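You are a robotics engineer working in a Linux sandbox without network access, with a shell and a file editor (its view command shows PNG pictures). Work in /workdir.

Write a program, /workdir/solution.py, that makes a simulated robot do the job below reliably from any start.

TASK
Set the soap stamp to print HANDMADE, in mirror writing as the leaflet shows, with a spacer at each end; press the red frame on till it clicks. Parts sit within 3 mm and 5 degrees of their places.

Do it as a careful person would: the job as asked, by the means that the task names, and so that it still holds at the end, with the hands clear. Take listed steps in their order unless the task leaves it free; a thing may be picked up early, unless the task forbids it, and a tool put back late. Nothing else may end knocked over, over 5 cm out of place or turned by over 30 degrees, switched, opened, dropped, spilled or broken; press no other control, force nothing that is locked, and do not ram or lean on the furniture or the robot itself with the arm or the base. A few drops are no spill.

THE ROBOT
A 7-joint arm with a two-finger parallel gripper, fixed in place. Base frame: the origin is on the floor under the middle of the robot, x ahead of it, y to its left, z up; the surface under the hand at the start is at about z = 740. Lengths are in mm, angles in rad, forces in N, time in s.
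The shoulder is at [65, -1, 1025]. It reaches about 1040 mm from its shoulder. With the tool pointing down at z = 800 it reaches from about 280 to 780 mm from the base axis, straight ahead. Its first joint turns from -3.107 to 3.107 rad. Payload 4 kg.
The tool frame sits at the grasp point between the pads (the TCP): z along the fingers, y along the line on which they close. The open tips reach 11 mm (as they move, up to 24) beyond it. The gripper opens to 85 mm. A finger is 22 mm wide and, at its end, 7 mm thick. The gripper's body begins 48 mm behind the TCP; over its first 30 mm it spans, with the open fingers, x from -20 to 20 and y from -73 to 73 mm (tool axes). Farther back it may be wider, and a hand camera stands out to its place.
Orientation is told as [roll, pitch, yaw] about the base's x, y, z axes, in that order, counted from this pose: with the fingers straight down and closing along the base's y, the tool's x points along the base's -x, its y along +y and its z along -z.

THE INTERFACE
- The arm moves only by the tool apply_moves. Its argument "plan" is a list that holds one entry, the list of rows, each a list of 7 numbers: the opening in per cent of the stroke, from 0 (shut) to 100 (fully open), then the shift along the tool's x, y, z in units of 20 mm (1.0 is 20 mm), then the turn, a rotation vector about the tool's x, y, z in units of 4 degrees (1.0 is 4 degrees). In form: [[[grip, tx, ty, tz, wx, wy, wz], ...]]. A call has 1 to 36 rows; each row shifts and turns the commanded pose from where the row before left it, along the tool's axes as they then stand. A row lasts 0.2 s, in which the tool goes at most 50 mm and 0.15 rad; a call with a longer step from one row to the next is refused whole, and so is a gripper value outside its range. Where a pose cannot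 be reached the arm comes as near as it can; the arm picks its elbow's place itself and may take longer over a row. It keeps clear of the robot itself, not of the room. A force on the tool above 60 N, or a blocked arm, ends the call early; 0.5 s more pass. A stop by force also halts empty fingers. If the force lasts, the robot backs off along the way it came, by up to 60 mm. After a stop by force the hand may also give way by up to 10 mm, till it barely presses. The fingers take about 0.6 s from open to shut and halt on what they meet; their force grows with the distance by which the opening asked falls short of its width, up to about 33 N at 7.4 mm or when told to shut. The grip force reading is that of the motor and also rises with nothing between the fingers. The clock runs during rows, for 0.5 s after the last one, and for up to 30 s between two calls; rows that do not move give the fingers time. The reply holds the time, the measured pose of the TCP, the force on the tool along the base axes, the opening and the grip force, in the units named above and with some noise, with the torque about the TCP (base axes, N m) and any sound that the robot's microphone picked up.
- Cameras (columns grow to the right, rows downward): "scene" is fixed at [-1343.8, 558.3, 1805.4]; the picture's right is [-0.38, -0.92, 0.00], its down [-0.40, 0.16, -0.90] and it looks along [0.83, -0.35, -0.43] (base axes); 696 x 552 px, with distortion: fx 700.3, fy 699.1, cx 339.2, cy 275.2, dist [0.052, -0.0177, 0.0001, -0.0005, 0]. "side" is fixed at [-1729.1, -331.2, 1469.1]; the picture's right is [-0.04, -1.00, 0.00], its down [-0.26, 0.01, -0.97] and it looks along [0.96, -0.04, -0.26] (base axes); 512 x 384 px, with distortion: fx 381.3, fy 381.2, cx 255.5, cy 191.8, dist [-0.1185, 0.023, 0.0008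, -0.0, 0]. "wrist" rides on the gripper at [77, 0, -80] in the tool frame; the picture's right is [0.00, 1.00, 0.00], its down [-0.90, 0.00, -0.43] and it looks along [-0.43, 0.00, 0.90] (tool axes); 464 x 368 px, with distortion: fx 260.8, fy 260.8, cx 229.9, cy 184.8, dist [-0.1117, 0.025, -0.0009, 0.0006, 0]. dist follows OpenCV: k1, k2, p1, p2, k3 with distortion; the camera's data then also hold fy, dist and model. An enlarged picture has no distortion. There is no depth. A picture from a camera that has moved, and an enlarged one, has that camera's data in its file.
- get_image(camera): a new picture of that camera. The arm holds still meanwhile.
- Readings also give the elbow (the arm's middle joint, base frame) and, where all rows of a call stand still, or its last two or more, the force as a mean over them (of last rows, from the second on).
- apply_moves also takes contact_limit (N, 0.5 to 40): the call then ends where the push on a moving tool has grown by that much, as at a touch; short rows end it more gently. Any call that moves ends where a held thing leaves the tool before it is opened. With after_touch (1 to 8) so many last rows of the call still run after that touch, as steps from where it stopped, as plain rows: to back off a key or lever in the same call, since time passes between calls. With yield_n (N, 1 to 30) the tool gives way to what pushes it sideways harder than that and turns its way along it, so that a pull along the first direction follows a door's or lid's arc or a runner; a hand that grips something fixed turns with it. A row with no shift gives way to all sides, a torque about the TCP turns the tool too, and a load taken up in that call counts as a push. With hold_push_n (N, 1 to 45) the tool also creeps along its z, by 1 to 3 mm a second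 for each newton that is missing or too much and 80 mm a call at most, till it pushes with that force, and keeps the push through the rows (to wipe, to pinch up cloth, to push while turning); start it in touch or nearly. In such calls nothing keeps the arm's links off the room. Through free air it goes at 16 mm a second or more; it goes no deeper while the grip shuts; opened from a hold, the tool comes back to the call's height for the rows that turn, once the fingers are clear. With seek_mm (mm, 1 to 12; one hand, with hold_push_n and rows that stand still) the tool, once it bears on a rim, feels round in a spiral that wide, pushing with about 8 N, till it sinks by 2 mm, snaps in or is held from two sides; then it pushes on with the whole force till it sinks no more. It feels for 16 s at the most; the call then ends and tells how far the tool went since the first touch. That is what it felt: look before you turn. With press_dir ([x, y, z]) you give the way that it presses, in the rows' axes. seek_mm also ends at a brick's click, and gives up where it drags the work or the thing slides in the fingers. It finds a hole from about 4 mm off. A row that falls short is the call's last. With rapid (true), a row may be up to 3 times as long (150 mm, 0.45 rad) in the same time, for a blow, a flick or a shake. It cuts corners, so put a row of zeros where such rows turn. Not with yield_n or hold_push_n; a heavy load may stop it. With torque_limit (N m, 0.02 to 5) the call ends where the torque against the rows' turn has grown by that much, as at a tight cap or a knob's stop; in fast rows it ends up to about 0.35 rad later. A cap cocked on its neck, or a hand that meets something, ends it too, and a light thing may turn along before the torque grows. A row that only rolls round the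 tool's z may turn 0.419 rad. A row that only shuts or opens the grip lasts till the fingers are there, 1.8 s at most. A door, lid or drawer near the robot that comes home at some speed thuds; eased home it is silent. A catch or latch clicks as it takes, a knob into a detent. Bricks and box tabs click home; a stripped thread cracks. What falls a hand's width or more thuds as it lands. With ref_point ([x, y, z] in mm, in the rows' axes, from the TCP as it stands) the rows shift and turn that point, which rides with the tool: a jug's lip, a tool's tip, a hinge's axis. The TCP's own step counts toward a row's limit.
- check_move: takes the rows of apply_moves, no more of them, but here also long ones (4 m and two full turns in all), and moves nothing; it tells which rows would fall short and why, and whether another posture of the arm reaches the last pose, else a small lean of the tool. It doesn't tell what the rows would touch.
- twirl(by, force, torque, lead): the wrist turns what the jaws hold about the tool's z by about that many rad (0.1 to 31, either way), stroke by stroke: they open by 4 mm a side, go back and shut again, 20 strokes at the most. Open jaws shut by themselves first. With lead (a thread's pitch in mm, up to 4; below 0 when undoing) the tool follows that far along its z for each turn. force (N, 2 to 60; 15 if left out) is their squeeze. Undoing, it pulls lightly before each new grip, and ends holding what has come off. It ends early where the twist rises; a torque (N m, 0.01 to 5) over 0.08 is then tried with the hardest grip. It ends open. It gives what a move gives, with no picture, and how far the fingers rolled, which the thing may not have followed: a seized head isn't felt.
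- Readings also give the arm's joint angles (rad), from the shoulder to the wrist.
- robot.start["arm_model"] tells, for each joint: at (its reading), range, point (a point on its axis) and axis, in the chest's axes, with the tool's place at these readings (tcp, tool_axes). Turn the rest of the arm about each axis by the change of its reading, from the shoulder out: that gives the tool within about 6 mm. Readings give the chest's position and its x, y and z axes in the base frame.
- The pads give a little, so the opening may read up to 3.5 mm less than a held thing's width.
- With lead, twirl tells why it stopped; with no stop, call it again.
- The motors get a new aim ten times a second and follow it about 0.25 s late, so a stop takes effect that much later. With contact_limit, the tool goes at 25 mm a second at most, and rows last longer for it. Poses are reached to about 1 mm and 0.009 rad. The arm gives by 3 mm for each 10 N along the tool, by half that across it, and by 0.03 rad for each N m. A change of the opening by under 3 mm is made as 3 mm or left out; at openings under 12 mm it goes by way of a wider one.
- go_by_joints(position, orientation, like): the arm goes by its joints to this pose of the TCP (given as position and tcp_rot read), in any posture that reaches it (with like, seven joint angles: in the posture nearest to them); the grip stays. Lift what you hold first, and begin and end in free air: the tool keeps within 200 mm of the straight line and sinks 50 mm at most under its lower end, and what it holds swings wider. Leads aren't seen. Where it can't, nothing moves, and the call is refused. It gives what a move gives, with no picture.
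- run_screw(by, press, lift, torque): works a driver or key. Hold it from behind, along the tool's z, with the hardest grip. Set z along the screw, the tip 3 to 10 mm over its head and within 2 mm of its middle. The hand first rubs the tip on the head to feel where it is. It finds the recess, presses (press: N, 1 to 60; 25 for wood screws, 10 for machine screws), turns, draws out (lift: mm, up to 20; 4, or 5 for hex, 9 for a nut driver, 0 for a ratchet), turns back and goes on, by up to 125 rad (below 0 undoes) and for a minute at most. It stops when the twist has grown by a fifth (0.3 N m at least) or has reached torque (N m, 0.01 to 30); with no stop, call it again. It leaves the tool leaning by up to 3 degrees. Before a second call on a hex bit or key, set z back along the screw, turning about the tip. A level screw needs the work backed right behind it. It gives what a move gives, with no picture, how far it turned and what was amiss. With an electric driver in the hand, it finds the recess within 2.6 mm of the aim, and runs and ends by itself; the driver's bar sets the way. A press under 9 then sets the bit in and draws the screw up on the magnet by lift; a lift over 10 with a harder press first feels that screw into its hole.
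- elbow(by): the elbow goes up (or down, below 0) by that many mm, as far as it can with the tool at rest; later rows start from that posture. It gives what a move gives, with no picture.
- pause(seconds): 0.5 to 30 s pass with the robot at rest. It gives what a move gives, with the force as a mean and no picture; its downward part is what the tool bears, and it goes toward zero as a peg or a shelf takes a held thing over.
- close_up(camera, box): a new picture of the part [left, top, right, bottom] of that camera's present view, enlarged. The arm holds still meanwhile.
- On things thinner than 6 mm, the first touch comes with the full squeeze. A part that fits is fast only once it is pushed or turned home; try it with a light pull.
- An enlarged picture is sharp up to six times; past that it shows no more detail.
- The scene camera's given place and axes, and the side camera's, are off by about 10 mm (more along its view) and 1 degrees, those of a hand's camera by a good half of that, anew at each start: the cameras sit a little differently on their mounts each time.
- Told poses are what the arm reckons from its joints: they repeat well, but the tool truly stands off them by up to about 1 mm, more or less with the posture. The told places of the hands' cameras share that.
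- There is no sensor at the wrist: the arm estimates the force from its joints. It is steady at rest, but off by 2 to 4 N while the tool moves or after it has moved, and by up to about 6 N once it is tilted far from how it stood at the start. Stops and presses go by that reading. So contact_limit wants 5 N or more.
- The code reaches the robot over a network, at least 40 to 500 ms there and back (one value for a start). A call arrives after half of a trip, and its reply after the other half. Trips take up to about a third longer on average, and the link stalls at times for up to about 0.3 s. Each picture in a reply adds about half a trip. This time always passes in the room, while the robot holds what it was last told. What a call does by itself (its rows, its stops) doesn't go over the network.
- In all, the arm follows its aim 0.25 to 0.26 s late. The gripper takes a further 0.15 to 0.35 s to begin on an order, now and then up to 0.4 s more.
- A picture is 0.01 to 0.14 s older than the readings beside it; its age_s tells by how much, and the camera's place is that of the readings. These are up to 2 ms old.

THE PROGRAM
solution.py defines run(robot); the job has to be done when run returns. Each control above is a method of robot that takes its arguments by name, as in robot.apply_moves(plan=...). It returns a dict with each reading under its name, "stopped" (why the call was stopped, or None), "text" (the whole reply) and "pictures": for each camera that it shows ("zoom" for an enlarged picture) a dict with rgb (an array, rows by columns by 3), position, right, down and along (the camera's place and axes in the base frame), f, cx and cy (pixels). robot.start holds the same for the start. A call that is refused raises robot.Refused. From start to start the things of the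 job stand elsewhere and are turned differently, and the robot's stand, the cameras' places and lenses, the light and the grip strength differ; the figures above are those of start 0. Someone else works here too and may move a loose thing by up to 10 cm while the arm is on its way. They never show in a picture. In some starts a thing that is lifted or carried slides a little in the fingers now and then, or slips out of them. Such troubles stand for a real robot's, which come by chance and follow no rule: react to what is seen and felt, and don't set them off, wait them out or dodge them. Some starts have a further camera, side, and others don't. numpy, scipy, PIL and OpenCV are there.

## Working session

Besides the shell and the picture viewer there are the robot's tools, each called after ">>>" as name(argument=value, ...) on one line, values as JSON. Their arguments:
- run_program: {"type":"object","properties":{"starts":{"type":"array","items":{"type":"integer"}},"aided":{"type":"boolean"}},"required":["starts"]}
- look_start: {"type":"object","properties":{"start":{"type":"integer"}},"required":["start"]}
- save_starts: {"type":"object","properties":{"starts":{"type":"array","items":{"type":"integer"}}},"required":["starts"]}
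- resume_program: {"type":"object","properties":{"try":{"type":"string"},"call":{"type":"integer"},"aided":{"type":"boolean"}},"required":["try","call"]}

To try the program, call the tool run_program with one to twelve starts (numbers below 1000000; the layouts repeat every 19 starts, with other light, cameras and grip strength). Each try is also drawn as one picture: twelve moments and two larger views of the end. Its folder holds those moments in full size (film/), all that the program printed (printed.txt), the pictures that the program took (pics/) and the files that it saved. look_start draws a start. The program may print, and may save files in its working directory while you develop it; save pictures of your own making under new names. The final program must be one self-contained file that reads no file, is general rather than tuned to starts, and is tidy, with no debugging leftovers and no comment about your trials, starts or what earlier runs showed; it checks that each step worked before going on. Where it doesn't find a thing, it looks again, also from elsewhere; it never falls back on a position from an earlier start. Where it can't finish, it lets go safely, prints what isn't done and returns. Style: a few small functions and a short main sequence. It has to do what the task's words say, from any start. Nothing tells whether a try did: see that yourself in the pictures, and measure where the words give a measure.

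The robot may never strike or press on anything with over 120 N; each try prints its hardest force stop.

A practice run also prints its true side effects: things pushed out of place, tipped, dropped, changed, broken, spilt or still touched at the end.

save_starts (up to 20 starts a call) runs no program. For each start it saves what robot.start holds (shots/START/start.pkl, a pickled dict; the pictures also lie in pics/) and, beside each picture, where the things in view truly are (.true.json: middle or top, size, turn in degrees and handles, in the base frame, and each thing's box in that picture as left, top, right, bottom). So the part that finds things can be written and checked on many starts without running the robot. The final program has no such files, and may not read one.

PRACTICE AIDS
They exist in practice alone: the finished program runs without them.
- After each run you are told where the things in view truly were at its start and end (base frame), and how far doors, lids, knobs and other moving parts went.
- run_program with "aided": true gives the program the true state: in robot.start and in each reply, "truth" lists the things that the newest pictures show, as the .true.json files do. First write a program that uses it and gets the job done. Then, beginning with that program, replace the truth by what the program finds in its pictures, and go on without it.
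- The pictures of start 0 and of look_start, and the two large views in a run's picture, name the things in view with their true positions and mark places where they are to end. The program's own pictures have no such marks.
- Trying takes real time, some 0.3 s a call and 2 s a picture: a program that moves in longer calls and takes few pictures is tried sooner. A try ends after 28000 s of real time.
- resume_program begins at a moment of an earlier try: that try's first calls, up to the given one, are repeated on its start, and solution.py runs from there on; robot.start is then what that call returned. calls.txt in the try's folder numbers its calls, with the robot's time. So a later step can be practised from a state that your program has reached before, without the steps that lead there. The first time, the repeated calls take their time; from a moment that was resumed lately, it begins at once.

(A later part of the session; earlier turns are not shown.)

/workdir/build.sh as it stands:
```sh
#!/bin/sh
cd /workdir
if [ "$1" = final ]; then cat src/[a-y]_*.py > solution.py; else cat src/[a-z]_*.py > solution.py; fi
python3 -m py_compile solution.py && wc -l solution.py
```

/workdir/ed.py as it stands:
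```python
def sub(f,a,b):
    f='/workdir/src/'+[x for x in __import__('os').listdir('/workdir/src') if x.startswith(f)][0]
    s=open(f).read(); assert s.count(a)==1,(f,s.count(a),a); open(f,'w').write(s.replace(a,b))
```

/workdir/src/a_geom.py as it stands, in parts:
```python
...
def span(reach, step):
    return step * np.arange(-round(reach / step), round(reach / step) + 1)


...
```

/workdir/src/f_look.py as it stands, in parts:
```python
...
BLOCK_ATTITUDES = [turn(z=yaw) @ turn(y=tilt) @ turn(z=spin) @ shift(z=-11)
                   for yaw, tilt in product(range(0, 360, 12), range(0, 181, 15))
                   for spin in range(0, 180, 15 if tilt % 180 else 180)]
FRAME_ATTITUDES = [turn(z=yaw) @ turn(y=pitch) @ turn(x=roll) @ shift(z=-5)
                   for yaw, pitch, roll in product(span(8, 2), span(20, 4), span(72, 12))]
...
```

```bash
cd /workdir && cat src/f_look.py
```

```text
# ---------------------------------------------------------------- looking for the parts

OVERHEAD = shift(32, 0, 160) @ FLIP  # shows all that lies within a hand's length
BLOCK_ATTITUDES = [turn(z=yaw) @ turn(y=tilt) @ turn(z=spin) @ shift(z=-11)
                   for yaw, tilt in product(range(0, 360, 12), range(0, 181, 15))
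                   for spin in range(0, 180, 15 if tilt % 180 else 180)]
FRAME_ATTITUDES = [turn(z=yaw) @ turn(y=pitch) @ turn(x=roll) @ shift(z=-5)
                   for yaw, pitch, roll in product(span(8, 2), span(20, 4), span(72, 12))]


class Bench:
    """What is known of the things on the table."""

    def __init__(self):
        self.stamp = shift(400, 400, 740 + STAMP_HEIGHT)
        self.count = 0  # blocks that stand in the row
        self.pictures = []  # the stamp's edges from above, for each count so far
        self.loose = []  # (name, pose) of the other blocks; one that lies badly is just a "block"
        self.homes = {}  # where each part was first seen
        self.trouble = None  # where the hand was at the last mishap, till that is cleared up
        self.misses = 0  # grips that failed in a row

    @property
    def table(self):
        return self.stamp[2, 3] - STAMP_HEIGHT

    @property
    def full(self):
        """Whether the row is set and checked, with no block left lying badly."""
        return len(self.pictures) > len(ROW) and all(name != "block" for name, _ in self.loose)

    def solids(self, near=None):
        row = [box(11.9, 15, -SLOT_DEPTH, 22 - SLOT_DEPTH) + (along, 0, 0) for along in PLACES[:self.count]]
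        solids = [(self.stamp, STAMP_BOXES + row)] + [(pose, BODY) for _, pose in self.loose]
        return [solid for solid in solids if near is None or apart(solid[0], near) < 160]

    def note(self, name, pose):
        if name and all(np.linalg.norm(middle(pose) - middle(other)) > 8 for _, other in self.loose):
            self.loose.append((name, pose))
            self.homes.setdefault(name, pose)


def middle(block):
    return carry(block, (0, 0, 11))


def above(hand, point, height, yaw=-90):
    """A level pose over a point, turned by yaw from the way that the arm reaches out."""
    return shift(*point[:2], height) @ turn(z=hand.bearing(shift(*point)) + yaw)


def facing(hand, name, pose):
    """A part that looks the same both ways round is taken as it reads from the robot's side."""
    if name in SYMMETRIC and abs(wrap(yaw_of(pose) - hand.bearing(pose) + 100)) > 90:
        return pose @ turn(z=180)
    return pose


def sweep(hand, bench, near):
    """Wide views of the table from one place after another, beginning near a pose."""
    rings = [(540, 260, range(0, 91, 15)), (440, 230, range(0, 106, 21)), (600, 290, range(8, 110, 17))]
    for radius, height, bearings in rings:
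        for bearing in sorted(bearings, key=lambda b: abs(b - hand.bearing(near))):
            station = shift(*hand.shoulder[:2], bench.table + height) @ turn(z=bearing) @ shift(x=radius)
            hand.opening = 85
            yield hand.look_from(station @ turn(z=-90) @ FLIP)


def locate(hand, bench, name, first, place):
    """The pose of a block or the frame that lies anyhow where a close view shows a place, or None."""
    attitudes, size, reach, step = (FRAME_ATTITUDES, 200, 15, 2.5) if name == "frame" else (BLOCK_ATTITUDES, 60, 9, 1.2)
    stations = [above(hand, place[:3, 3], bench.table + 110, yaw) @ FLIP for yaw in (-270, -90, -20)]
    views = [first] + [hand.look_from(station, place[:3, 3], size) for station in stations]
    solids = [] if name == "frame" else bench.solids(place)  # a falling frame may have shifted the stamp
    pose, score = triangulate(views, SHAPES[name], [place @ a for a in attitudes], reach, step, solids)
    return pose if score > 0.62 else None


def identify(hand, bench, first, place):
    """Notes the block at a place, by its name if it stands upright off the stamp."""
    pose = locate(hand, bench, "block", first, place)
    if pose is None:
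        return
    upright = tilt_of(pose) < 6 and pose[2, 3] < bench.table + 7
    name, flat = read_block(hand.look(middle(pose), 50), shift(*pose[:3, 3]), 2) if upright else (None, None)
    bench.note(name or "block", flat if name else pose)


def survey(hand, bench, view, around=None):
    """Notes the blocks that stand upright below a wide view, or else all that lie anyhow around a place."""
    view.erase(bench.solids())
    strays = []
    for _ in range(25):
        place, score = best_spot(view, bench.table + (20 if around is None else 13), (13, 13), 10)
        if score < (0.68 if around is None else 0.5):
            break
        view.erase([(place, [box(20, 20, -12, 4)])])
        if around is None and apart(place, shift(*view.eye)) < 0.65 * (view.eye[2] - bench.table):
            bench.note(*read_block(hand.look(place[:3, 3], 70), place @ shift(z=TRAY_FLOOR - 20), 9))
        elif around is not None and apart(place, around) < 100:
            strays.append((hand.look(place[:3, 3], 70), place))
    for close, place in strays:
        identify(hand, bench, close, place)


def find_block(hand, bench, name):
    """Takes a block of this name off the list, or else one that lies badly; searches the table if need be."""
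    near = bench.homes.get(name, bench.stamp)
    views = ((view, thorough) for thorough in (False, True) for view in sweep(hand, bench, near))
    while not (choices := [(known != "block", apart(pose, bench.stamp), i)
                           for i, (known, pose) in enumerate(bench.loose) if known in (name, "block")]):
        view, thorough = next(views, (None, None))
        if view is None:
            raise Stuck(f"no loose {name} was found")
        survey(hand, bench, view, hand.pose if thorough else None)
    known, pose = bench.loose.pop(min(choices)[2])
    return known, facing(hand, known, pose)


def find_stamp(hand, bench):
    for view in sweep(hand, bench, bench.stamp):
        place, score = best_spot(view, bench.stamp[2, 3], (160, 52), 5)
        if score > 0.6 and view.shows(carry(place, rectangle(160, 52, 0))).all():
            pose, score = settle([hand.look(place[:3, 3], 200)], "stamp", place, 6, 4, (3, 3, 0, 0, 0, 3))
            if score > 0.4:
                return facing(hand, "stamp", pose)
    raise Stuck("the stamp was not found")


def find_frame(hand, bench):
    for view in sweep(hand, bench, bench.homes.get("frame", bench.stamp)):
        view.erase(bench.solids())
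        place, score = best_spot(view, bench.table + 14, (156, 40), 5, red=True)
        if score > 0.4 and view.shows(carry(place, rectangle(156, 40, 0))).all():
            pose = locate(hand, bench, "frame", hand.look(place[:3, 3], 200), place)
            if pose is not None:
                return facing(hand, "frame", pose)
    raise Stuck("the frame was not found")


def feel_height(hand, bench):
    """Touches the stamp's top, whose height pictures tell less well.  Tells whether it was where they showed it."""
    tool, hand.opening = bench.stamp @ shift(z=TIP) @ FLIP, 26
    hand.travel(shift(z=25) @ tool)
    landed = hand.land(tool, 6)
    error = hand.pose[2, 3] - tool[2, 3]
    bench.stamp, hand.mount = shift(z=error) @ bench.stamp, shift(z=-error) @ hand.mount
    hand.rise_to(tool[2, 3] + 100)
    return landed and abs(error) < 5


def calibrate(hand, bench):
    """Finds the stamp, and from views of it all round, where the camera truly sits on the hand."""
    stations = [(-60, 190, -70, 0), (-60, 70, 0, 0), (-90, 130, 0, 20), (-90, 130, 0, -20), (-150, 70, 0, 0),
                (-240, 70, 0, 0), (-240, 190, -70, 0), (-270, 150, 70, 0), (-90, 150, 70, 0)]
    shape = SHAPES["stamp"]
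    for _ in range(4):
        stamp, views = find_stamp(hand, bench), []
        for yaw, height, aside, pitch in stations:
            station = above(hand, stamp[:3, 3], stamp[2, 3], yaw) @ turn(y=pitch) @ shift(aside, 0, height) @ FLIP
            views.append(hand.look_from(station, stamp[:3, 3], 200))
        guesses = [rank([view], shape, [stamp @ turn(z=t) for t in span(4, 2)], grid(48, 2), 2)[0][0] for view in views]
        stamp = refine(views, shape, stamp, (20, 20, 2, 0, 0, 10), (8, 4, 2, 1, 0.8), (8, 8, 8, 2, 2, 2), guesses)
        if min(agreement(view, shape, stamp) for view in views) > 0.5:
            hand.mount, bench.stamp = views[0].mount, stamp
            if feel_height(hand, bench):
                return
    raise Stuck("the camera could not be calibrated on the stamp")


def measure_stamp(hand, bench, lookouts, boxes=()):
    """Measures the stamp anew, past the boxes of a held part, and searches for it if it has been moved."""
    focus, size = ((-35, 0, 0), 130) if boxes else ((0, 0, 0), 210)
    for _ in range(5):
        before, views = bench.stamp, []
        for lookout in lookouts:
            views.append(hand.look_from(before @ lookout, carry(before, focus), size))
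            views[-1].screens += [(hand.pose @ hand.held, [limits + [[-2], [2]]]) for limits in boxes]
        pose, score = settle(views, "stamp", before, 3, 2, (2, 2, 0, 0, 0, 1))
        if score < 0.6 and boxes:
            raise Mishap("the stamp has been moved")
        if score < 0.6:
            pose = find_stamp(hand, bench)
        bench.stamp = pose @ turn(z=180 * (abs(wrap(yaw_of(pose) - yaw_of(before))) > 90))
        if score >= 0.6 and apart(pose, before) < 2:
            return views[0]
    raise Stuck("the stamp could not be measured")


def seated(hand, bench, index):
    """Whether the right block is seen standing the right way round at this place of the row."""
    place, face = bench.stamp @ shift(PLACES[index], 0, -SLOT_DEPTH), FACES[ROW[index]]
    view = hand.look(carry(place, (0, 0, 22)), 45)
    poses = [place @ turn(z=t) for t in (-2, 0, 2)]
    return rank([view], face, poses, grid((2.1, 0.9, 0), 0.3) @ place[:3, :3].T)[0][1] > 0.62


def count_row(hand, bench):
    """How many blocks still stand in the row.  Its end is checked, and all of it once it is full."""
    if bench.count == len(ROW):
        return next((k for k in range(bench.count) if not seated(hand, bench, k)), bench.count)
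    return next((k + 1 for k in reversed(range(bench.count)) if seated(hand, bench, k)), 0)


def find_strays(hand, bench, view):
    """Notes blocks where the stamp's edges differ from when the row was last this long.  Tells if there are any."""
    points, colours, _ = view.plan(bench.stamp @ shift(z=6), 100, 0.5)
    points, edges = points[120:-120], np.hypot(*np.gradient(colours.mean(2)))[120:-120]
    if len(bench.pictures) == bench.count:
        bench.pictures.append(edges)
    pair = edges, bench.pictures[bench.count]
    novelty = np.maximum(*(a - 1.5 * cv2.dilate(b, np.ones((5, 5))) for a, b in (pair, pair[::-1])))
    change, places = cv2.GaussianBlur(np.float32(novelty > 0.012), (0, 0), 14), []
    while change.max() > 0.08 and len(places) < 3:
        row, column = np.unravel_index(change.argmax(), change.shape)
        places.append(shift(*points[row, column]))
        cv2.circle(change, (int(column), int(row)), 44, 0, -1)
    known = len(bench.loose)
    for close, place in [(hand.look_from(view.tool, place[:3, 3], 70), place) for place in places]:
        identify(hand, bench, close, place)
    return len(bench.loose) > known


def review(hand, bench):
    """Checks the row, and notes any block that lies on the stamp without being part of it."""
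    hand.opening, bench.loose = 85, [(name, pose) for name, pose in bench.loose if name != "block"]
    view = measure_stamp(hand, bench, [OVERHEAD])
    standing = count_row(hand, bench)
    if not find_strays(hand, bench, view) and standing < bench.count:
        bench.count, bench.pictures = standing, bench.pictures[:standing + 1]
        find_strays(hand, bench, view)
```

```bash
cd /workdir && cat src/g_job.py
```

```text
# ---------------------------------------------------------------- handling

BLOCK_GRIP = shift(6, 0, 36.5) @ FLIP  # the pads end at the face that goes against the row
FRAME_GRIP = shift(0, 0, 25.5) @ FLIP
BODY_POINTS = fill(BODY, 1)


def grip_for(name):
    """The tool's pose on a part that stands flat, and the part's width between the pads."""
    return (FRAME_GRIP, 40) if name == "frame" else (BLOCK_GRIP, 15)


def hull_of(*openings):
    """Points of the gripper that have to stay clear of other things; its tips may just touch."""
    return np.concatenate([fill(finger_boxes(opening) + [[-2, -1, 0], [2, 1, -1]], 5) for opening in openings])


def has_room(bench, name, pose):
    grip, width = grip_for(name)
    return not within(carry(pose @ grip, hull_of(width, width + 11)), bench.solids(pose)).any()


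def take(hand, bench, tool, held, least):
    """Grips a part and lifts it high enough to pass over the row."""
    bench.misses += 1
    if not hand.land(hand.within_reach(tool), 0):
        raise Mishap("something is in the fingers' way")
    hand.grip(held, least)
    if not hand.go(shift(z=8) @ hand.aim, step=4, touch=12):
        hand.let_go()
        raise Mishap("a part does not come up")
    bench.misses = 0
    hand.rise_to(bench.stamp[2, 3] + 22 + max(held[2, 3], 25))


def put_down(hand, tool):
    """Carries the held part to where the tool has this pose, and lets go of it there."""
    hand.travel(shift(z=max(hand.aim[2, 3] - tool[2, 3], 20)) @ tool)
    landed = hand.land(hand.within_reach(tool), 1.5)
    hand.let_go()
    if not landed:
        raise Mishap("something is in the way of a part")


def withdraw(hand, bench):
    """Puts back what the hand still holds, and lifts it clear of everything."""
    if hand.held is not None:
        hand.rise_to(bench.stamp[2, 3] + 60)
        put_down(hand, hand.origin)
    hand.rise_to(bench.stamp[2, 3] + 120)
    hand.unwind()


def pick(hand, bench, name, pose):
    """Takes a close look at a part that stands flat, and lifts it."""
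    (grip, width), views = grip_for(name), []
    hand.opening = width + 11
    for offset in (shift(35, 0, 85), shift(0, 0, 38)):
        hand.travel(pose @ offset @ grip)
        views.append(hand.look(middle(pose), 190 if name == "frame" else 50))
        seen, score = settle(views, name, pose, 7, 8, LEVEL if len(views) > 1 else FLAT)
        if score < 0.45 or (len(views) > 1 and apart(seen, pose) > 4):
            raise Mishap(f"the {name} is not where it was")
        pose = seen
    if name in GLYPH_STROKES and read_glyph(views[0], pose, 2)[0] != name:
        raise Mishap(f"the {name} is not where it was")
    take(hand, bench, pose @ grip, inv(grip), width - 2.5)


def look_in_hand(hand, name, level=None):
    """Measures how the part sits in the fingers.

    One picture hardly tells how far off a block is, so unless it stands on a known level it is
    taken to have slid along the fingers only.
    """
    part, shape = hand.pose @ hand.held, SHAPES[name]
    view = hand.look(carry(part, (-35, 0, 5)), 110) if name == "frame" else hand.look(middle(part), 40)
    if level is None:
        slack, step = ((5, 0.5, 6, 0, 3, 0.5), 2) if name == "frame" else ((0, 0.5, 9, 0, 0.5, 0), 6)
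        poses = [view.tool @ shift(z=20) @ turn(y=pitch) @ shift(z=-20) @ hand.held for pitch in span(18, step)]
    else:
        slack, poses = (5, 0.5, 0, 0, 0, 0), [shift(z=level - part[2, 3]) @ part]
    pose, _ = rank([view], shape, poses, grid(slack[:3], 0.5) @ view.tool[:3, :3].T, blur=0.25)[0]
    pose = refine([view], shape, pose, slack)
    if agreement(view, shape, pose) < 0.35:
        raise Mishap(f"the {name} sits badly in the fingers")
    hand.held = inv(view.tool) @ pose


def lower_onto(hand, bench, name, place, press):
    """Lowers the held part onto a place given in the stamp's axes.  Tells whether it got there."""
    over = bench.stamp @ shift(*place[:2], 21)
    hand.rise_to((over @ inv(hand.held))[2, 3])
    hand.travel(over @ inv(hand.held))
    look_in_hand(hand, name)
    hand.go(over @ shift(z=-3) @ inv(hand.held))
    return hand.land(bench.stamp @ shift(*place) @ inv(hand.held), press)


# ---------------------------------------------------------------- putting right what was dropped

def release_lean(held):
    """The tool's lean that stands a held block up, or else lays it flat, and how good that is."""
    leans = np.arange(-28, 51)
    up = np.c_[np.sin(np.radians(leans)), 0 * leans, -np.cos(np.radians(leans))] @ held[:3, :3]
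    merits = np.where(up[:, 2] > 0.9, 0.7 + up[:, 2], abs(up[:, :2]).max(1))
    return leans[merits.argmax()], merits.max()


def grip_merit(held):
    """Rates a grip on a block by how much pad bears on it, short of the very tips, and how well it can be put down."""
    x, y, z = carry(held, BODY_POINTS).T
    near, between = (abs(x) < 12.5) & (z < TIP + 1), (abs(x) < 10.5) & (z < TIP - 2.5)
    area = min((between & (side > side[near].max(initial=0) - 0.4)).sum() for side in (y, -y))
    lean, merit = release_lean(held)
    block, tips = (carry(turn(y=lean), points)[:, 2].max() for points in (np.c_[x, y, z], rectangle(22, 22, TIP)))
    return min(area / 55, 1) + merit if area > 7 and block > tips + 0.5 else 0


def closing_lines(pose):
    """Ways for the fingers to close on a block, with a cost: on its faces, or level on the edges of a tilted one."""
    axes = [*pose[:3, :3].T, *-pose[:3, :3].T]
    on_faces = [(axis, 0.5 * abs(axis[2])) for axis in axes if abs(axis[2]) < 0.72]
    return on_faces + [(axis * (1, 1, 0) / np.hypot(*axis[:2]), 1) for axis in axes if 0.2 < abs(axis[2]) < 0.9]


def block_grips(hand, bench, pose, leans):
    """Tool poses and openings for a block that lies anyhow, best first."""
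    points, solids, grips = carry(pose, np.r_[BODY_POINTS, rectangle(9, 12, GLYPH_TOP)]), bench.solids(pose), []
    for across, cost in closing_lines(pose):
        extent = (points - middle(pose)) @ across
        base, opening = shift(*middle(pose) + across * (extent.min() + extent.max()) / 2), np.ptp(extent) + 8
        base[:3, :3] = Rotation.align_vectors([across, (0, 0, -1)], [(0, 1, 0), (0, 0, 1)], (1e6, 1))[0].as_matrix()
        outward = abs(np.cos(np.radians(yaw_of(base @ FLIP) - hand.bearing(base))))
        hull = hull_of(max(opening - 13, 12), opening)
        for lean, aside, depth in product([lean for lean in leans if lean * outward < 26], span(12, 2), span(12, 1)):
            tool = base @ turn(y=lean) @ shift(aside, 0, depth - TIP)
            merit, room = grip_merit(inv(tool) @ pose), carry(tool, hull)
            if merit and room[:, 2].min() > points[:, 2].min() + 1 and not within(room, solids).any():
                grips.append((cost + 0.004 * lean + 0.005 * (abs(aside) + depth + opening) - merit, tool, opening))
    return [grip[1:] for grip in sorted(grips, key=lambda grip: grip[0])]


def free_place(hand, bench):
    """A bare place on the mat between the robot and the stamp."""
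    near = above(hand, bench.stamp[:3, 3], bench.table, 0) @ shift(x=-110)
    hand.opening = 85
    return bare_spot(hand.look_from(above(hand, near[:3, 3], bench.table + 50) @ OVERHEAD), near)


def approach(hand, tool):
    """Brings the fingers before a grip at any lean.  The hand turns first, since leaning it could flip the wrist."""
    before = tool @ shift(z=-35)
    hand.travel(shift(*before[:3, 3] + (0, 0, 70)) @ turn(z=yaw_of(tool @ FLIP)) @ FLIP)
    hand.travel(shift(z=70) @ before)
    hand.travel(before)


def sunk(bench, pose):
    """Whether a block lies flat in the slot, where only the corners of leaning fingers reach it."""
    along, aside, height = carry(inv(bench.stamp), middle(pose))
    return abs(along) < 55 and abs(aside) < 5 and height < -2.6


def make_room(hand, bench, pose):
    """Drags a sunk block to where the fingers can dip in on both sides, shortening the row first if need be."""
    if bench.count > 4:
        bench.count, bench.pictures = bench.count - 1, bench.pictures[:bench.count]
        stand_up(hand, bench, bench.stamp @ shift(PLACES[bench.count], 0, -SLOT_DEPTH))
        return
    along = carry(inv(bench.stamp), middle(pose))[0]
    way = 30 - along
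    tool, hand.opening = bench.stamp @ shift(along + 3 * np.sign(way), 0, 1.8 + TIP) @ FLIP, 0
    approach(hand, tool)
    if hand.land(tool, 2):
        hand.go(shift(*way * bench.stamp[:3, 0]) @ hand.aim, step=2)
    withdraw(hand, bench)


def stand_up(hand, bench, pose):
    """Brings a block that lies badly or is hemmed in to a bare place, and stands it up there."""
    place = free_place(hand, bench)
    for _ in range(5):
        leans = (25,) if sunk(bench, pose) else (0, 25, 52) if apart(pose, place) < 40 else (0, 25)
        grips = block_grips(hand, bench, pose, leans)
        if not grips and sunk(bench, pose):
            return make_room(hand, bench, pose)
        if not grips:
            raise Mishap("a block lies where it cannot be gripped")
        tool, hand.opening = grips[8 * bench.misses % len(grips)]
        approach(hand, tool)
        held = inv(tool) @ pose
        take(hand, bench, tool, held, 9)
        yaw = -180 if abs(held[1, 2]) > 0.7 else -90 if wrap(yaw_of(tool @ FLIP) - hand.bearing(tool)) < 0 else -270
        part = above(hand, place[:3, 3], 0, yaw) @ FLIP @ turn(y=release_lean(held)[0]) @ held
        points = carry(part, BODY_POINTS)
        part = shift(*place[:2, 3] - middle(part)[:2], bench.table - points[:, 2].min()) @ part
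        put_down(hand, part @ inv(held))
        known = len(bench.loose)
        withdraw(hand, bench)
        close = hand.look_from(above(hand, place[:3, 3], bench.table + 110, -180) @ FLIP, middle(part), 70)
        identify(hand, bench, close, shift(*middle(part)))
        if len(bench.loose) == known:
            raise Mishap("a block is not where it was put")
        if bench.loose[-1][0] != "block":
            return
        pose = bench.loose.pop()[1]
    raise Stuck("a dropped block cannot be stood up")


def lay_flat(hand, bench, pose, home):
    """Takes the frame by one rail, the upper one first, as squarely as the arm can reach it, and lays it down."""
    roll, side = np.degrees(np.arcsin(pose[2, 1])), np.copysign(1, pose[2, 1]) * (-1) ** bench.misses
    rail, hand.opening = pose @ shift(0, 14.25 * side, 5), 19
    for limit in range(35, -1, -5):
        skew = np.clip(roll, -limit, limit) - roll
        tool = rail @ turn(x=skew) @ shift(z=TIP - 3 - abs(skew) / 20) @ FLIP
        if hand.stretch(tool) < hand.REACH - 5:
            break
    approach(hand, tool)
    held = inv(tool) @ rail @ turn(x=skew) @ inv(rail) @ pose  # the pads turn it square
    take(hand, bench, tool, held, 8)
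    hand.rise_to(bench.stamp[2, 3] + 60)
    put_down(hand, home @ inv(held))
    withdraw(hand, bench)


def tidy_up(hand, bench):
    """Looks what lies where after a mishap with a block."""
    withdraw(hand, bench)
    if not (bench.full and "frame" in bench.homes):
        review(hand, bench)
        view = hand.look_from(above(hand, bench.trouble[:3, 3], bench.stamp[2, 3]) @ OVERHEAD)
        bench.loose = [(name, pose) for name, pose in bench.loose if name == "block" or apart(pose, bench.trouble) > 70
                       or settle([hand.look(middle(pose), 45)], name, pose, 2, 4, FLAT)[1] > 0.55]
        survey(hand, bench, view, bench.trouble)
    bench.trouble = None


# ---------------------------------------------------------------- the job

def insert(hand, bench, name):
    """Lowers the held block into the slot clear of the row, slides it home and lets go."""
    along, last = PLACES[bench.count], bench.count == len(ROW) - 1
    entry, home = (along - 0.3, along + 0.4) if last else (along + 4, along - 2.5)
    for aside in (0, 0.5, -0.5, 1, -1):
        measure_stamp(hand, bench, [shift(min(entry, -5), 0, 22) @ BLOCK_GRIP], BODY)
        if last and lower_onto(hand, bench, name, (along + 4, 19, 0), 4):  # little room is left: gauge it on the rim
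            look_in_hand(hand, name, bench.stamp[2, 3])
        if lower_onto(hand, bench, name, (entry, aside, -SLOT_DEPTH), 4):
            eased = shift(z=hand.pose[2, 3] + 0.8 - hand.aim[2, 3]) @ hand.aim
            hand.send([eased] * 2)
            hand.go(shift(*bench.stamp[:3, :3] @ (home - entry, -aside, 0)) @ eased, step=1, touch=10)
            hand.let_go()
            bench.count += 1
            return
        hand.rise_to(bench.stamp[2, 3] + 22 + hand.held[2, 3])
    raise Mishap(f"the {name} does not go into the slot")


def set_block(hand, bench):
    """Sets the next block of the row, unless one has to be stood up first."""
    name, pose = find_block(hand, bench, ROW[bench.count] if bench.count < len(ROW) else "block")
    if name == "block" or not has_room(bench, name, pose):
        stand_up(hand, bench, pose)
    else:
        pick(hand, bench, name, pose)
        insert(hand, bench, name)
    review(hand, bench)


def restore_spares(hand, bench):
    """Puts letters that are not needed back where they first stood, if they have been knocked away."""
    for name, pose in [entry for entry in bench.loose if entry[0] not in ROW]:
        home = bench.homes[name]
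        if apart(pose, home) > 30 or abs(wrap(yaw_of(pose) - yaw_of(home))) > 20:
            bench.loose = [entry for entry in bench.loose if entry[0] != name]
            pick(hand, bench, name, pose)
            hand.travel(shift(z=45) @ home @ BLOCK_GRIP)
            look_in_hand(hand, name)
            put_down(hand, home @ inv(hand.held))
            withdraw(hand, bench)
            bench.note(name, home)


def press(hand, bench, along):
    """Presses on the frame's rails with the fingertips, harder by stages, till it snaps home."""
    tool, hand.opening = bench.stamp @ shift(along, 0, 10.7 + TIP) @ FLIP, 23
    hand.travel(shift(z=20) @ tool)
    if hand.land(tool, 0):
        while not (hand.snapped or hand.reading["stopped"]) and hand.aim[2, 3] > tool[2, 3] - 30:
            hand.send([shift(z=-depth) @ hand.aim for depth in (1.5, 3)])
            if hand.reading["wrist_force"][2] > 42:
                break
    hand.rise_to(tool[2, 3] + 20)


def fetch_frame(hand, bench):
    """Picks up the frame.  Tells whether it did, or whether something had to be put right first."""
    pose, again = find_frame(hand, bench), "frame" in bench.homes
    home = facing(hand, "frame", bench.homes.setdefault("frame", pose))
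    low = pose[2, 3] < bench.table + 8
    if tilt_of(pose) > 15 or (low and not has_room(bench, "frame", pose)) or bench.misses % 4 > 1:
        lay_flat(hand, bench, pose, home)
        return False
    if low and again:
        review(hand, bench)
    if bench.full:
        pick(hand, bench, "frame", pose)
        hand.origin = hand.origin if low else home @ FRAME_GRIP
    return bench.full


def fit_frame(hand, bench):
    """Sets the held frame over the type and presses it till it clicks."""
    hand.snapped = False
    for aside in (0, 0.6, -0.6):
        measure_stamp(hand, bench, [shift(6, y, 24) @ FRAME_GRIP for y in (16, -16)], FRAME_BOXES)
        if lower_onto(hand, bench, "frame", (0, aside, 1), 2):
            hand.let_go(52)
            for along in (0, -35, 35):
                if not hand.snapped:
                    press(hand, bench, along)
            break
        hand.rise_to(bench.stamp[2, 3] + 50)
    if not hand.snapped:
        raise Mishap("the frame does not click on")


def do_job(hand, bench):
    calibrate(hand, bench)
    review(hand, bench)
    for _ in range(50):
        try:
            if bench.trouble is not None:
                tidy_up(hand, bench)
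            elif not bench.full:
                set_block(hand, bench)
            else:
                restore_spares(hand, bench)
                if fetch_frame(hand, bench):
                    fit_frame(hand, bench)
                    return
        except Mishap as mishap:
            print("Trying again:", mishap)
            bench.trouble = hand.pose
    raise Stuck("too much went wrong")


def run(robot):
    hand, bench = Hand(robot), Bench()
    try:
        do_job(hand, bench)
    except (Stuck, Mishap) as why:
        print(f"Not done: {why}; {bench.count} of {len(ROW)} blocks are set and the frame is not on")
    for _ in range(2):
        with suppress(Mishap):
            withdraw(hand, bench)
```

```bash
cd /workdir && cat ed.py && cat soak.sh && cat soak.py && cat sm.sh && ls runs | tail -5
```

```text
def sub(f,a,b):
    f='/workdir/src/'+[x for x in __import__('os').listdir('/workdir/src') if x.startswith(f)][0]
    s=open(f).read(); assert s.count(a)==1,(f,s.count(a),a); open(f,'w').write(s.replace(a,b))
#!/bin/sh
# soak.sh P PF SEED N KINDS
cd /workdir; ./build.sh
sed "s/%P%/$1/; s/%PF%/$2/; s/%SEED%/$3/; s/%N%/$4/; s/%ONLY%/${ONLY:-None}/; s/%STOP%/${STOP:-99}/; s/%KINDS%/${5:-['lift','carry','carry','end','end','over','over','down']}/" soak.py >> solution.py
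python3 -m py_compile solution.py


# ================= PRACTICE DROPS =================
_SOAK = dict(p=%P%, pf=%PF%, seed=%SEED%, left=%N%, plan=None, calls=0)
_pick0 = pick
def pick(hand, bench, name, pose):
    if "rng" not in _SOAK: _SOAK["rng"] = np.random.default_rng(int(abs(bench.stamp[0, 3]) // 5) * 1000 + _SOAK["seed"])
    g = _SOAK["rng"]; _SOAK["plan"] = None
    if name == "frame": want = g.random() < _SOAK["pf"]; _SOAK["pf"] *= 0.7
    else: want = g.random() < _SOAK["p"] and _SOAK["left"] > 0 and (%ONLY% in (None, name))
    if want: _SOAK.update(plan=g.choice(%KINDS%), calls=0, name=name)
    _pick0(hand, bench, name, pose)
def _apply(self, plan, **o):
    hand, g, kind = _S.get("hand"), _SOAK.get("rng"), _SOAK["plan"]
    if hand is None or hand.held is None or kind is None: return self._r.apply_moves(plan=plan, **o)
    _SOAK["calls"] += 1; rows = plan[0]; n = _SOAK["calls"]; k = None
    import inspect; stack = [f.function for f in inspect.stack(0)]
    if kind == "lift" and n == 2: k = int(g.integers(len(rows) // 2, len(rows)))
    if kind == "carry" and n == 3: k = int(g.integers(0, len(rows)))
    if kind == "end" and n == 3: k = max(0, len(rows) - int(g.integers(1, 4)))
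    if kind == "over" and "lower_onto" in stack and "travel" in stack: k = int(g.integers(0, len(rows)))
    if kind == "down" and "lower_onto" in stack and "land" in stack: k = int(g.integers(0, len(rows)))
    if k is None: return self._r.apply_moves(plan=plan, **o)
    _SOAK["plan"] = None; _SOAK["left"] -= 1; w = (hand.reading["width"] + 4) / 0.85
    rows = [[r[0] if i < k - 1 else w, *r[1:]] for i, r in enumerate(rows[:k + 2])]
    self._r.apply_moves(plan=[rows + [[w, 0, 0, 0, 0, 0, 0]]])
    r = dict(self._r.apply_moves(plan=[[[0, 0, 0, 0, 0, 0, 0]] * 2])); r["stopped"] = "the held thing left the tool"; r["width"] = 0.0; _N[0] += 1
    note("NOTE DROP", _SOAK["name"], kind, r["position"])
    return r
_Spy.apply_moves = _apply

class _Enough(BaseException): pass
_review0, _tidy0 = review, tidy_up
def review(hand, bench):
    _review0(hand, bench)
    if bench.count >= %STOP%: note("NOTE enough"); raise Stuck("practice stop")
def tidy_up(hand, bench):
    _SOAK["n"] = _SOAK.get("n", 0) + 1
    if _SOAK["n"] > %N% + 6: note("NOTE too many"); raise Stuck("practice cap")
    _tidy0(hand, bench)
#!/bin/sh
# short summary of a run folder
for d in "$@"; do echo "== $d"; grep -a "${G:-MOUNT\|FELT\|HELD\|SEAT\|EXTRA\|MISHAP\|TRI\|LOOSE\|Traceback\|Error\|NOTE\|END\|> stand_up\|> lay_flat}" runs/$d/dbg.txt | sed "s/miss \[[^]]*\]//; s/ q \[.*EXTRA/ EXTRA/; s/  */ /g" | cut -c1-${W:-150}; done
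021_start25
021_start27
021_start29
021_start31
021_start33
```

```bash
cd /workdir && python3 - <<'E'
from ed import sub
sub('f', '''    attitudes, size, reach, step = (FRAME_ATTITUDES, 200, 15, 2.5) if name == "frame" else (BLOCK_ATTITUDES, 60, 9, 1.2)
''', '''    attitudes, size, reach, step, least = SEARCHES[name]
''')
sub('f', '''    return pose if score > 0.62 else None
''', '''    return pose if score > least else None
''')
sub('f', '''span(20, 4), span(72, 12))]
''', '''span(20, 4), span(72, 12))]
SEARCHES = {  # attitudes, size of the view, reach and step of the search, least score
    "block": (BLOCK_ATTITUDES, 60, 9, 1.2, 0.62),
    "frame": (FRAME_ATTITUDES, 200, 15, 2.5, 0.78),
}
''')
E
grep -ah "TRI" runs/01[89]*/dbg.txt runs/02*/dbg.txt | grep -a -i frame | cut -c1-160 | head -60; cat src/z_debug.py
```

```text
# ================= DEBUG =================
import pickle as _pk, time as _tm, traceback as _tb
np.set_printoptions(precision=2, suppress=True, linewidth=250)
_LOG = open("dbg.txt", "w"); _REC = []; _N = [0]; _H = []; _T0 = _tm.time(); _S = {}
def note(*a):
    print(f"[{_N[0]}]", *a, file=_LOG, flush=True)
def _s(x):
    if isinstance(x, np.ndarray) and x.shape == (4, 4): return str(six_of(x))
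    if isinstance(x, (tuple, list)): return "(" + " ".join(_s(y) for y in x) + ")" if len(x) < 5 else "<%d>" % len(x)
    if isinstance(x, (float, np.floating)): return "%.2f" % x
    if isinstance(x, View): return "v%d" % x.id
    if isinstance(x, (Hand, Bench, Shape)): return ""
    return str(x)
def _state():
    if "bench" in _S: _REC.append(("state", _N[0], _pk.loads(_pk.dumps({k: v for k, v in vars(_S["bench"]).items() if k != "pictures"})), {k: v for k, v in vars(_S["hand"]).items() if k not in ("robot", "reading")}))
def _wrap(name):
    f = globals()[name]
    def g(*a, **k):
        if name == "do_job": _S.update(hand=a[0], bench=a[1])
        if name in _ENTER: note(">", name, *map(_s, a), "real %.0f" % (_tm.time() - _T0)); _state()
        if name == "triangulate": _REC.append(("tri", [v.id for v in a[0]], a[2][0] @ inv((FRAME_ATTITUDES if a[4] > 2 else BLOCK_ATTITUDES)[0]), a[3], a[4], a[5]))
        try: r = f(*a, **k)
        except Mishap as e:
            if not hasattr(e, "told"): e.told = 1; note("MISHAP", name, e, six_of(_S["hand"].pose)[:3])
            raise
        if name not in _ENTER and name != "look_in_hand": note("<", name, *map(_s, a[:3]), "=", _s(r))
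        if name == "settle": _REC.append(("fit", a[0][-1].id, a[1], r[0], r[1], a[0][-1].mount))
        if name == "triangulate" and r[0] is not None:
            for v in a[0]: _REC.append(("fit", v.id, "frame" if a[4] > 2 else "block", r[0], r[1], v.mount))
            note("TRI", [v.id for v in a[0]], middle(r[0]), "tilt %.0f score %.2f" % (tilt_of(r[0]), r[1]))
        if name == "look_in_hand":
            v = _H[-1]; h = a[0].held; _REC.append(("fit", v.id, a[1], v.tool @ h, agreement(v, SHAPES[a[1]], v.tool @ h), v.mount))
            note("HELD", a[1], "level" if len(a) > 2 else "", six_of(grip_for(a[1])[0] @ h), "%.2f" % _REC[-1][4], "at", six_of(inv(_S["bench"].stamp) @ v.tool @ h)[:3])
        if name == "seated":
            v = _H[-1]; pl = a[1].stamp @ shift(PLACES[a[2]], 0, -SLOT_DEPTH); p, sc = rank([v], FACES[ROW[a[2]]], [pl @ turn(z=t) for t in (-2, 0, 2)], grid((2.1, 0.9, 0), 0.3) @ pl[:3, :3].T)[0]
            note("SEAT", ROW[a[2]], six_of(inv(pl) @ p)[[0, 1, 5]], "%.2f" % sc, r); _REC.append(("fit", v.id, ROW[a[2]], p, sc, v.mount))
        if name == "identify": note("LOOSE", " ".join(n for n, _ in a[1].loose))
        if name == "feel_height": note("FELT", [r for r in _REC if r[0] == "move"][-2][5][2, 3] - TIP, "seen", [r for r in _REC if r[0] == "move"][-2][3][-1][2, 3] + 6 - TIP)
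        if name == "calibrate": note("MOUNT", six_of(inv(NOMINAL_MOUNT) @ a[0].mount), _s(a[1].stamp))
        return r
    globals()[name] = g
_ENTER = "fetch_frame make_room do_job set_block pick insert tidy_up stand_up lay_flat fit_frame press review take put_down".split()
for _n in _ENTER + "find_strays calibrate feel_height find_stamp find_frame find_block identify read_block settle triangulate look_in_hand lower_onto seated free_place best_spot".split(): _wrap(_n)
_send, _vinit = Hand.send, View.__init__
def _send2(self, poses, **o):
    before = self.aim
    try: _send(self, poses, **o)
    finally:
        _N[0] += 1; r = self.reading
        extra = [l for l in r["text"].split("\n") if l.split(":")[0] not in ("time", "position", "tcp_rot", "wrist_force", "wrist_torque", "width", "gripper_force", "joint angles", "elbow", "chest position", "chest axes", "joints allow a turn about the tool's z of", "mean force")]
        note("  move", len(poses), o.get("contact_limit", ""), np.array(r["position"]), "miss", six_of(inv(poses[-1]) @ self.pose), "F", r["wrist_force"], "w", r["width"], "t", r["time"], "q", np.degrees(r["joint angles"][2:]).round().astype(int), *(["EXTRA", [e[:60] for e in extra]] if extra else []))
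        _REC.append(("move", _N[0], before, poses, o, self.pose, {k: v for k, v in r.items() if k not in ("pictures",)}))
def _vinit2(self, picture, tool, width, mount):
    _vinit(self, picture, tool, width, mount); _N[0] += 1; self.id = _N[0]; _H[:] = [self]
    _REC.append(("view", self.id, picture, tool, width, mount))
Hand.send, View.__init__ = _send2, _vinit2
_run = run
class _Spy:
    def __init__(self, robot): self._r = robot
    def __getattr__(self, n): return getattr(self._r, n)
    def close_up(self, **k):
        r = self._r.close_up(**k); _REC.append(("truth", _N[0] + 1, r.get("truth"))); return r
def run(robot):
    try:
        _run(_Spy(robot))
    except Exception:
        note(_tb.format_exc()); print(_tb.format_exc()[-600:])
    finally:
        if "bench" in _S: _REC.append(("pictures", 0, _S["bench"].pictures))
        note("END real %.0f" % (_tm.time() - _T0)); _pk.dump(_REC, open("rec.pkl", "wb"))
```

```bash
cd /workdir && for f in runs/01[4-9]*/dbg.txt runs/02*/dbg.txt; do grep -a -B1 "< find_frame" $f | grep -a TRI | sed "s|^|$(dirname $f | cut -d/ -f2) |"; done | cut -c1-140 | awk '{print $1, $(NF-2), $NF}' | sort -k3 -n | head -30; ./soak.sh 0.12 0.95 7 2
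```

```text
021_start29 76 0.66
021_start29 27 0.69
021_start29 30 0.69
021_start29 27 0.70
021_start29 7 0.71
021_start29 78 0.72
021_start29 8 0.73
021_start29 24 0.74
021_start29 7 0.74
021_start29 77 0.75
021_start29 82 0.75
021_start29 6 0.76
021_start29 5 0.77
019_start1 35 0.91
018_start15 1 0.94
019_start13 0 0.94
019_start13 51 0.94
019_start13 51 0.94
019_start13 51 0.94
019_start13 51 0.94
019_start13 52 0.94
020_start13 52 0.94
018_start15 1 0.95
019_start1 46 0.95
021_start29 0 0.95
021_start29 1 0.95
021_start29 1 0.95
018_start15 0 0.96
018_start15 1 0.96
018_start15 1 0.96
1242 solution.py
```

```bash
cd /workdir && python3 - <<'E'
from ed import sub
sub('f', '2.5, 0.78)', '2.5, 0.82)')
E
./soak.sh 0.12 0.95 7 2
```

```text
1242 solution.py
```

>>> run_program(starts=[29,35,37,39], aided=true)

```text
start 29: the program ran to its end; ended at 857 s after 547 calls; force stops 0; side effects: none; picture: runs/022_start29/film.png
truly, at the start (base frame, mm): steel stamp block middle [443.0, 397.0, 755.0], turned -123.0 degrees; letter e block middle [618.0, 207.0, 756.0], turned -50.0 degrees; letter d block middle [577.0, 172.0, 756.0], turned -50.0 degrees; letter a block middle [631.0, 108.0, 756.0], turned -50.0 degrees; letter m block middle [564.0, 271.0, 756.0], turned -50.0 degrees; letter d block middle [672.0, 142.0, 756.0], turned -50.0 degrees; letter n block middle [523.0, 236.0, 756.0], turned -50.0 degrees; letter a block middle [645.0, 175.0, 756.0], turned -50.0 degrees; letter h block middle [604.0, 140.0, 756.0], turned -50.0 degrees; blank spacer middle [261.0, 515.0, 755.0], turned -47.0 degrees; blank spacer middle [302.0, 471.0, 755.0], turned -47.0 degrees; red keeper frame middle [321.0, 531.0, 749.0], turned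 -47.0 degrees; frame tray middle [303.0, 514.0, 745.0], turned -47.0 degrees; washcloth middle [112.0, 702.0, 761.0], its own corners [[184.0, 695.0, 743.0], [80.0, 676.0, 743.0], [-19.0, 733.0, 749.0], [197.0, 793.0, 745.0]], 40% lying open
truly, at the end (base frame, mm): steel stamp block middle [443.0, 397.0, 755.0], turned -123.0 degrees; letter e block middle [466.0, 433.0, 766.0], turned -123.0 degrees; letter d block middle [460.0, 423.0, 766.0], turned -123.0 degrees; letter a block middle [428.0, 373.0, 766.0], turned -123.0 degrees; letter m block middle [447.0, 403.0, 766.0], turned -123.0 degrees; letter d block middle [441.0, 393.0, 766.0], turned -123.0 degrees; letter n block middle [434.0, 383.0, 766.0], turned -123.0 degrees; letter a block middle [453.0, 413.0, 766.0], turned -123.0 degrees; letter h block middle [421.0, 363.0, 766.0], turned -123.0 degrees; blank spacer middle [414.0, 352.0, 765.0], turned -123.0 degrees; blank spacer middle [472.0, 443.0, 765.0], turned -123.0 degrees; red keeper frame middle [443.0, 397.0, 769.0], turned -122.0 degrees; frame tray middle [303.0, 514.0, 745.0], turned -47.0 degrees; letter l block middle [591.0, 239.0, 756.0], turned -50.0 degrees; letter t block middle [550.0, 204.0, 756.0], turned -50.0 degrees; leaflet middle [616.0, 604.0, 873.0], turned -43.0 degrees
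Trying again: the spacer is not where it was
Trying again: a part slipped out of the fingers
Trying again: a part slipped out of the fingers
Trying again: a part slipped out of the fingers
Trying again: a part slipped out of the fingers

start 35: the program ran to its end; ended at 888 s after 527 calls; force stops 0; side effects: none; picture: runs/022_start35/film.png
truly, at the start (base frame, mm): steel stamp block middle [394.0, 432.0, 755.0], turned -60.0 degrees; letter e block middle [554.0, 288.0, 756.0], turned -45.0 degrees; letter d block middle [516.0, 250.0, 756.0], turned -45.0 degrees; letter a block middle [576.0, 191.0, 756.0], turned -45.0 degrees; letter m block middle [495.0, 348.0, 756.0], turned -45.0 degrees; letter d block middle [614.0, 229.0, 756.0], turned -45.0 degrees; letter n block middle [457.0, 310.0, 756.0], turned -45.0 degrees; letter a block middle [584.0, 259.0, 756.0], turned -45.0 degrees; letter h block middle [546.0, 221.0, 756.0], turned -45.0 degrees; blank spacer middle [206.0, 606.0, 755.0], turned -23.0 degrees; blank spacer middle [261.0, 582.0, 755.0], turned -23.0 degrees; red keeper frame middle [255.0, 645.0, 749.0], turned -23.0 degrees; letter t block middle [486.0, 280.0, 756.0], turned -45.0 degrees; type tray middle [535.0, 269.0, 745.0], turned -45.0 degrees; letter l block middle [525.0, 318.0, 756.0], turned -45.0 degrees; wing nut middle [750.0, 185.0, 758.0], turned -135.0 degrees
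truly, at the end (base frame, mm): steel stamp block middle [394.0, 432.0, 755.0], turned -60.0 degrees; letter e block middle [373.0, 469.0, 766.0], turned -60.0 degrees; letter d block middle [378.0, 458.0, 766.0], turned -60.0 degrees; letter a block middle [409.0, 408.0, 766.0], turned -60.0 degrees; letter m block middle [390.0, 438.0, 766.0], turned -60.0 degrees; letter d block middle [396.0, 428.0, 766.0], turned -60.0 degrees; letter n block middle [403.0, 418.0, 766.0], turned -60.0 degrees; letter a block middle [384.0, 448.0, 766.0], turned -60.0 degrees; letter h block middle [415.0, 397.0, 766.0], turned -60.0 degrees; blank spacer middle [422.0, 385.0, 765.0], turned -59.0 degrees; blank spacer middle [366.0, 479.0, 765.0], turned -60.0 degrees; red keeper frame middle [394.0, 432.0, 769.0], turned -60.0 degrees; letter l block middle [525.0, 318.0, 756.0], turned -45.0 degrees; letter t block middle [486.0, 280.0, 756.0], turned -45.0 degrees; type tray middle [535.0, 269.0, 745.0], turned -45.0 degrees; frame tray middle [245.0, 622.0, 745.0], turned -23.0 degrees
Trying again: a part slipped out of the fingers
Trying again: a part slipped out of the fingers
Trying again: a part slipped out of the fingers

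start 37: the program ran to its end; ended at 575 s after 385 calls; force stops 0; side effects: none; picture: runs/022_start37/film.png
truly, at the start (base frame, mm): steel stamp block middle [446.0, 373.0, 755.0], turned 85.0 degrees; letter e block middle [623.0, 208.0, 756.0], turned -54.0 degrees; letter d block middle [580.0, 176.0, 756.0], turned -54.0 degrees; letter a block middle [630.0, 109.0, 756.0], turned -54.0 degrees; letter m block middle [573.0, 276.0, 756.0], turned -54.0 degrees; letter d block middle [673.0, 141.0, 756.0], turned -54.0 degrees; letter n block middle [530.0, 244.0, 756.0], turned -54.0 degrees; letter a block middle [648.0, 174.0, 756.0], turned -54.0 degrees; letter h block middle [605.0, 142.0, 756.0], turned -54.0 degrees; blank spacer middle [245.0, 571.0, 755.0], turned -40.0 degrees; blank spacer middle [291.0, 532.0, 755.0], turned -40.0 degrees; red keeper frame middle [303.0, 594.0, 749.0], turned -40.0 degrees; letter t block middle [555.0, 210.0, 756.0], turned -54.0 degrees; type tray middle [601.0, 192.0, 745.0], turned -54.0 degrees; letter l block middle [598.0, 242.0, 756.0], turned -54.0 degrees
truly, at the end (base frame, mm): steel stamp block middle [446.0, 373.0, 755.0], turned 85.0 degrees; letter e block middle [451.0, 416.0, 766.0], turned -95.0 degrees; letter d block middle [449.0, 404.0, 766.0], turned -95.0 degrees; letter a block middle [448.0, 392.0, 766.0], turned -95.0 degrees; letter m block middle [447.0, 381.0, 766.0], turned -95.0 degrees; letter d block middle [446.0, 369.0, 766.0], turned -95.0 degrees; letter n block middle [445.0, 357.0, 766.0], turned -95.0 degrees; letter a block middle [443.0, 345.0, 766.0], turned -95.0 degrees; letter h block middle [443.0, 333.0, 766.0], turned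 -95.0 degrees; blank spacer middle [442.0, 319.0, 765.0], turned -95.0 degrees; blank spacer middle [451.0, 428.0, 765.0], turned -95.0 degrees; red keeper frame middle [446.0, 373.0, 769.0], turned -95.0 degrees; letter t block middle [555.0, 210.0, 756.0], turned -54.0 degrees; letter l block middle [598.0, 242.0, 756.0], turned -54.0 degrees; type tray middle [601.0, 192.0, 745.0], turned -54.0 degrees; leaflet middle [589.0, 625.0, 873.0], turned -58.0 degrees

start 39: the program ran to its end; ended at 347 s after 178 calls; force stops 0; side effects: none; picture: runs/022_start39/film.png
truly, at the start (base frame, mm): steel stamp block middle [518.0, 280.0, 755.0], turned 123.0 degrees; letter e block middle [696.0, 129.0, 756.0], turned -49.0 degrees; letter d block middle [655.0, 94.0, 756.0], turned -49.0 degrees; letter a block middle [710.0, 30.0, 756.0], turned -49.0 degrees; letter m block middle [641.0, 193.0, 756.0], turned -49.0 degrees; letter d block middle [751.0, 65.0, 756.0], turned -49.0 degrees; letter n block middle [600.0, 157.0, 756.0], turned -49.0 degrees; letter a block middle [723.0, 97.0, 756.0], turned -49.0 degrees; letter h block middle [682.0, 62.0, 756.0], turned -49.0 degrees; blank spacer middle [341.0, 457.0, 755.0], turned -34.0 degrees; blank spacer middle [391.0, 424.0, 755.0], turned -34.0 degrees; red keeper frame middle [396.0, 487.0, 749.0], turned -34.0 degrees; letter t block middle [628.0, 126.0, 756.0], turned -49.0 degrees; type tray middle [675.0, 111.0, 745.0], turned -49.0 degrees; letter l block middle [669.0, 161.0, 756.0], turned -49.0 degrees
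truly, at the end (base frame, mm): steel stamp block middle [518.0, 280.0, 755.0], turned 123.0 degrees; letter e block middle [696.0, 129.0, 756.0], turned -49.0 degrees; letter d block middle [655.0, 94.0, 756.0], turned -49.0 degrees; letter a block middle [710.0, 30.0, 756.0], turned -49.0 degrees; letter m block middle [641.0, 193.0, 756.0], turned -49.0 degrees; letter d block middle [751.0, 65.0, 756.0], turned -49.0 degrees; letter n block middle [600.0, 157.0, 756.0], turned -49.0 degrees; letter a block middle [723.0, 97.0, 756.0], turned -49.0 degrees; letter h block middle [682.0, 62.0, 756.0], turned -49.0 degrees; blank spacer middle [341.0, 457.0, 755.0], turned -34.0 degrees; blank spacer middle [391.0, 424.0, 755.0], turned -34.0 degrees; red keeper frame middle [396.0, 487.0, 749.0], turned -34.0 degrees; letter t block middle [628.0, 126.0, 756.0], turned -49.0 degrees; type tray middle [675.0, 111.0, 745.0], turned -49.0 degrees; letter l block middle [669.0, 161.0, 756.0], turned -49.0 degrees
Trying again: the hand did not get where it should
Trying again: the hand did not get where it should
Trying again: the hand did not get where it should
Trying again: the hand did not get where it should
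Trying again: the hand did not get where it should
Trying again: the hand did not get where it should
Trying again: the hand did not get where it should
Trying again: the hand did not get where it should
Trying again: the hand did not get where it should
Not done: practice cap; 0 of 10 blocks are set and the frame is not on
```

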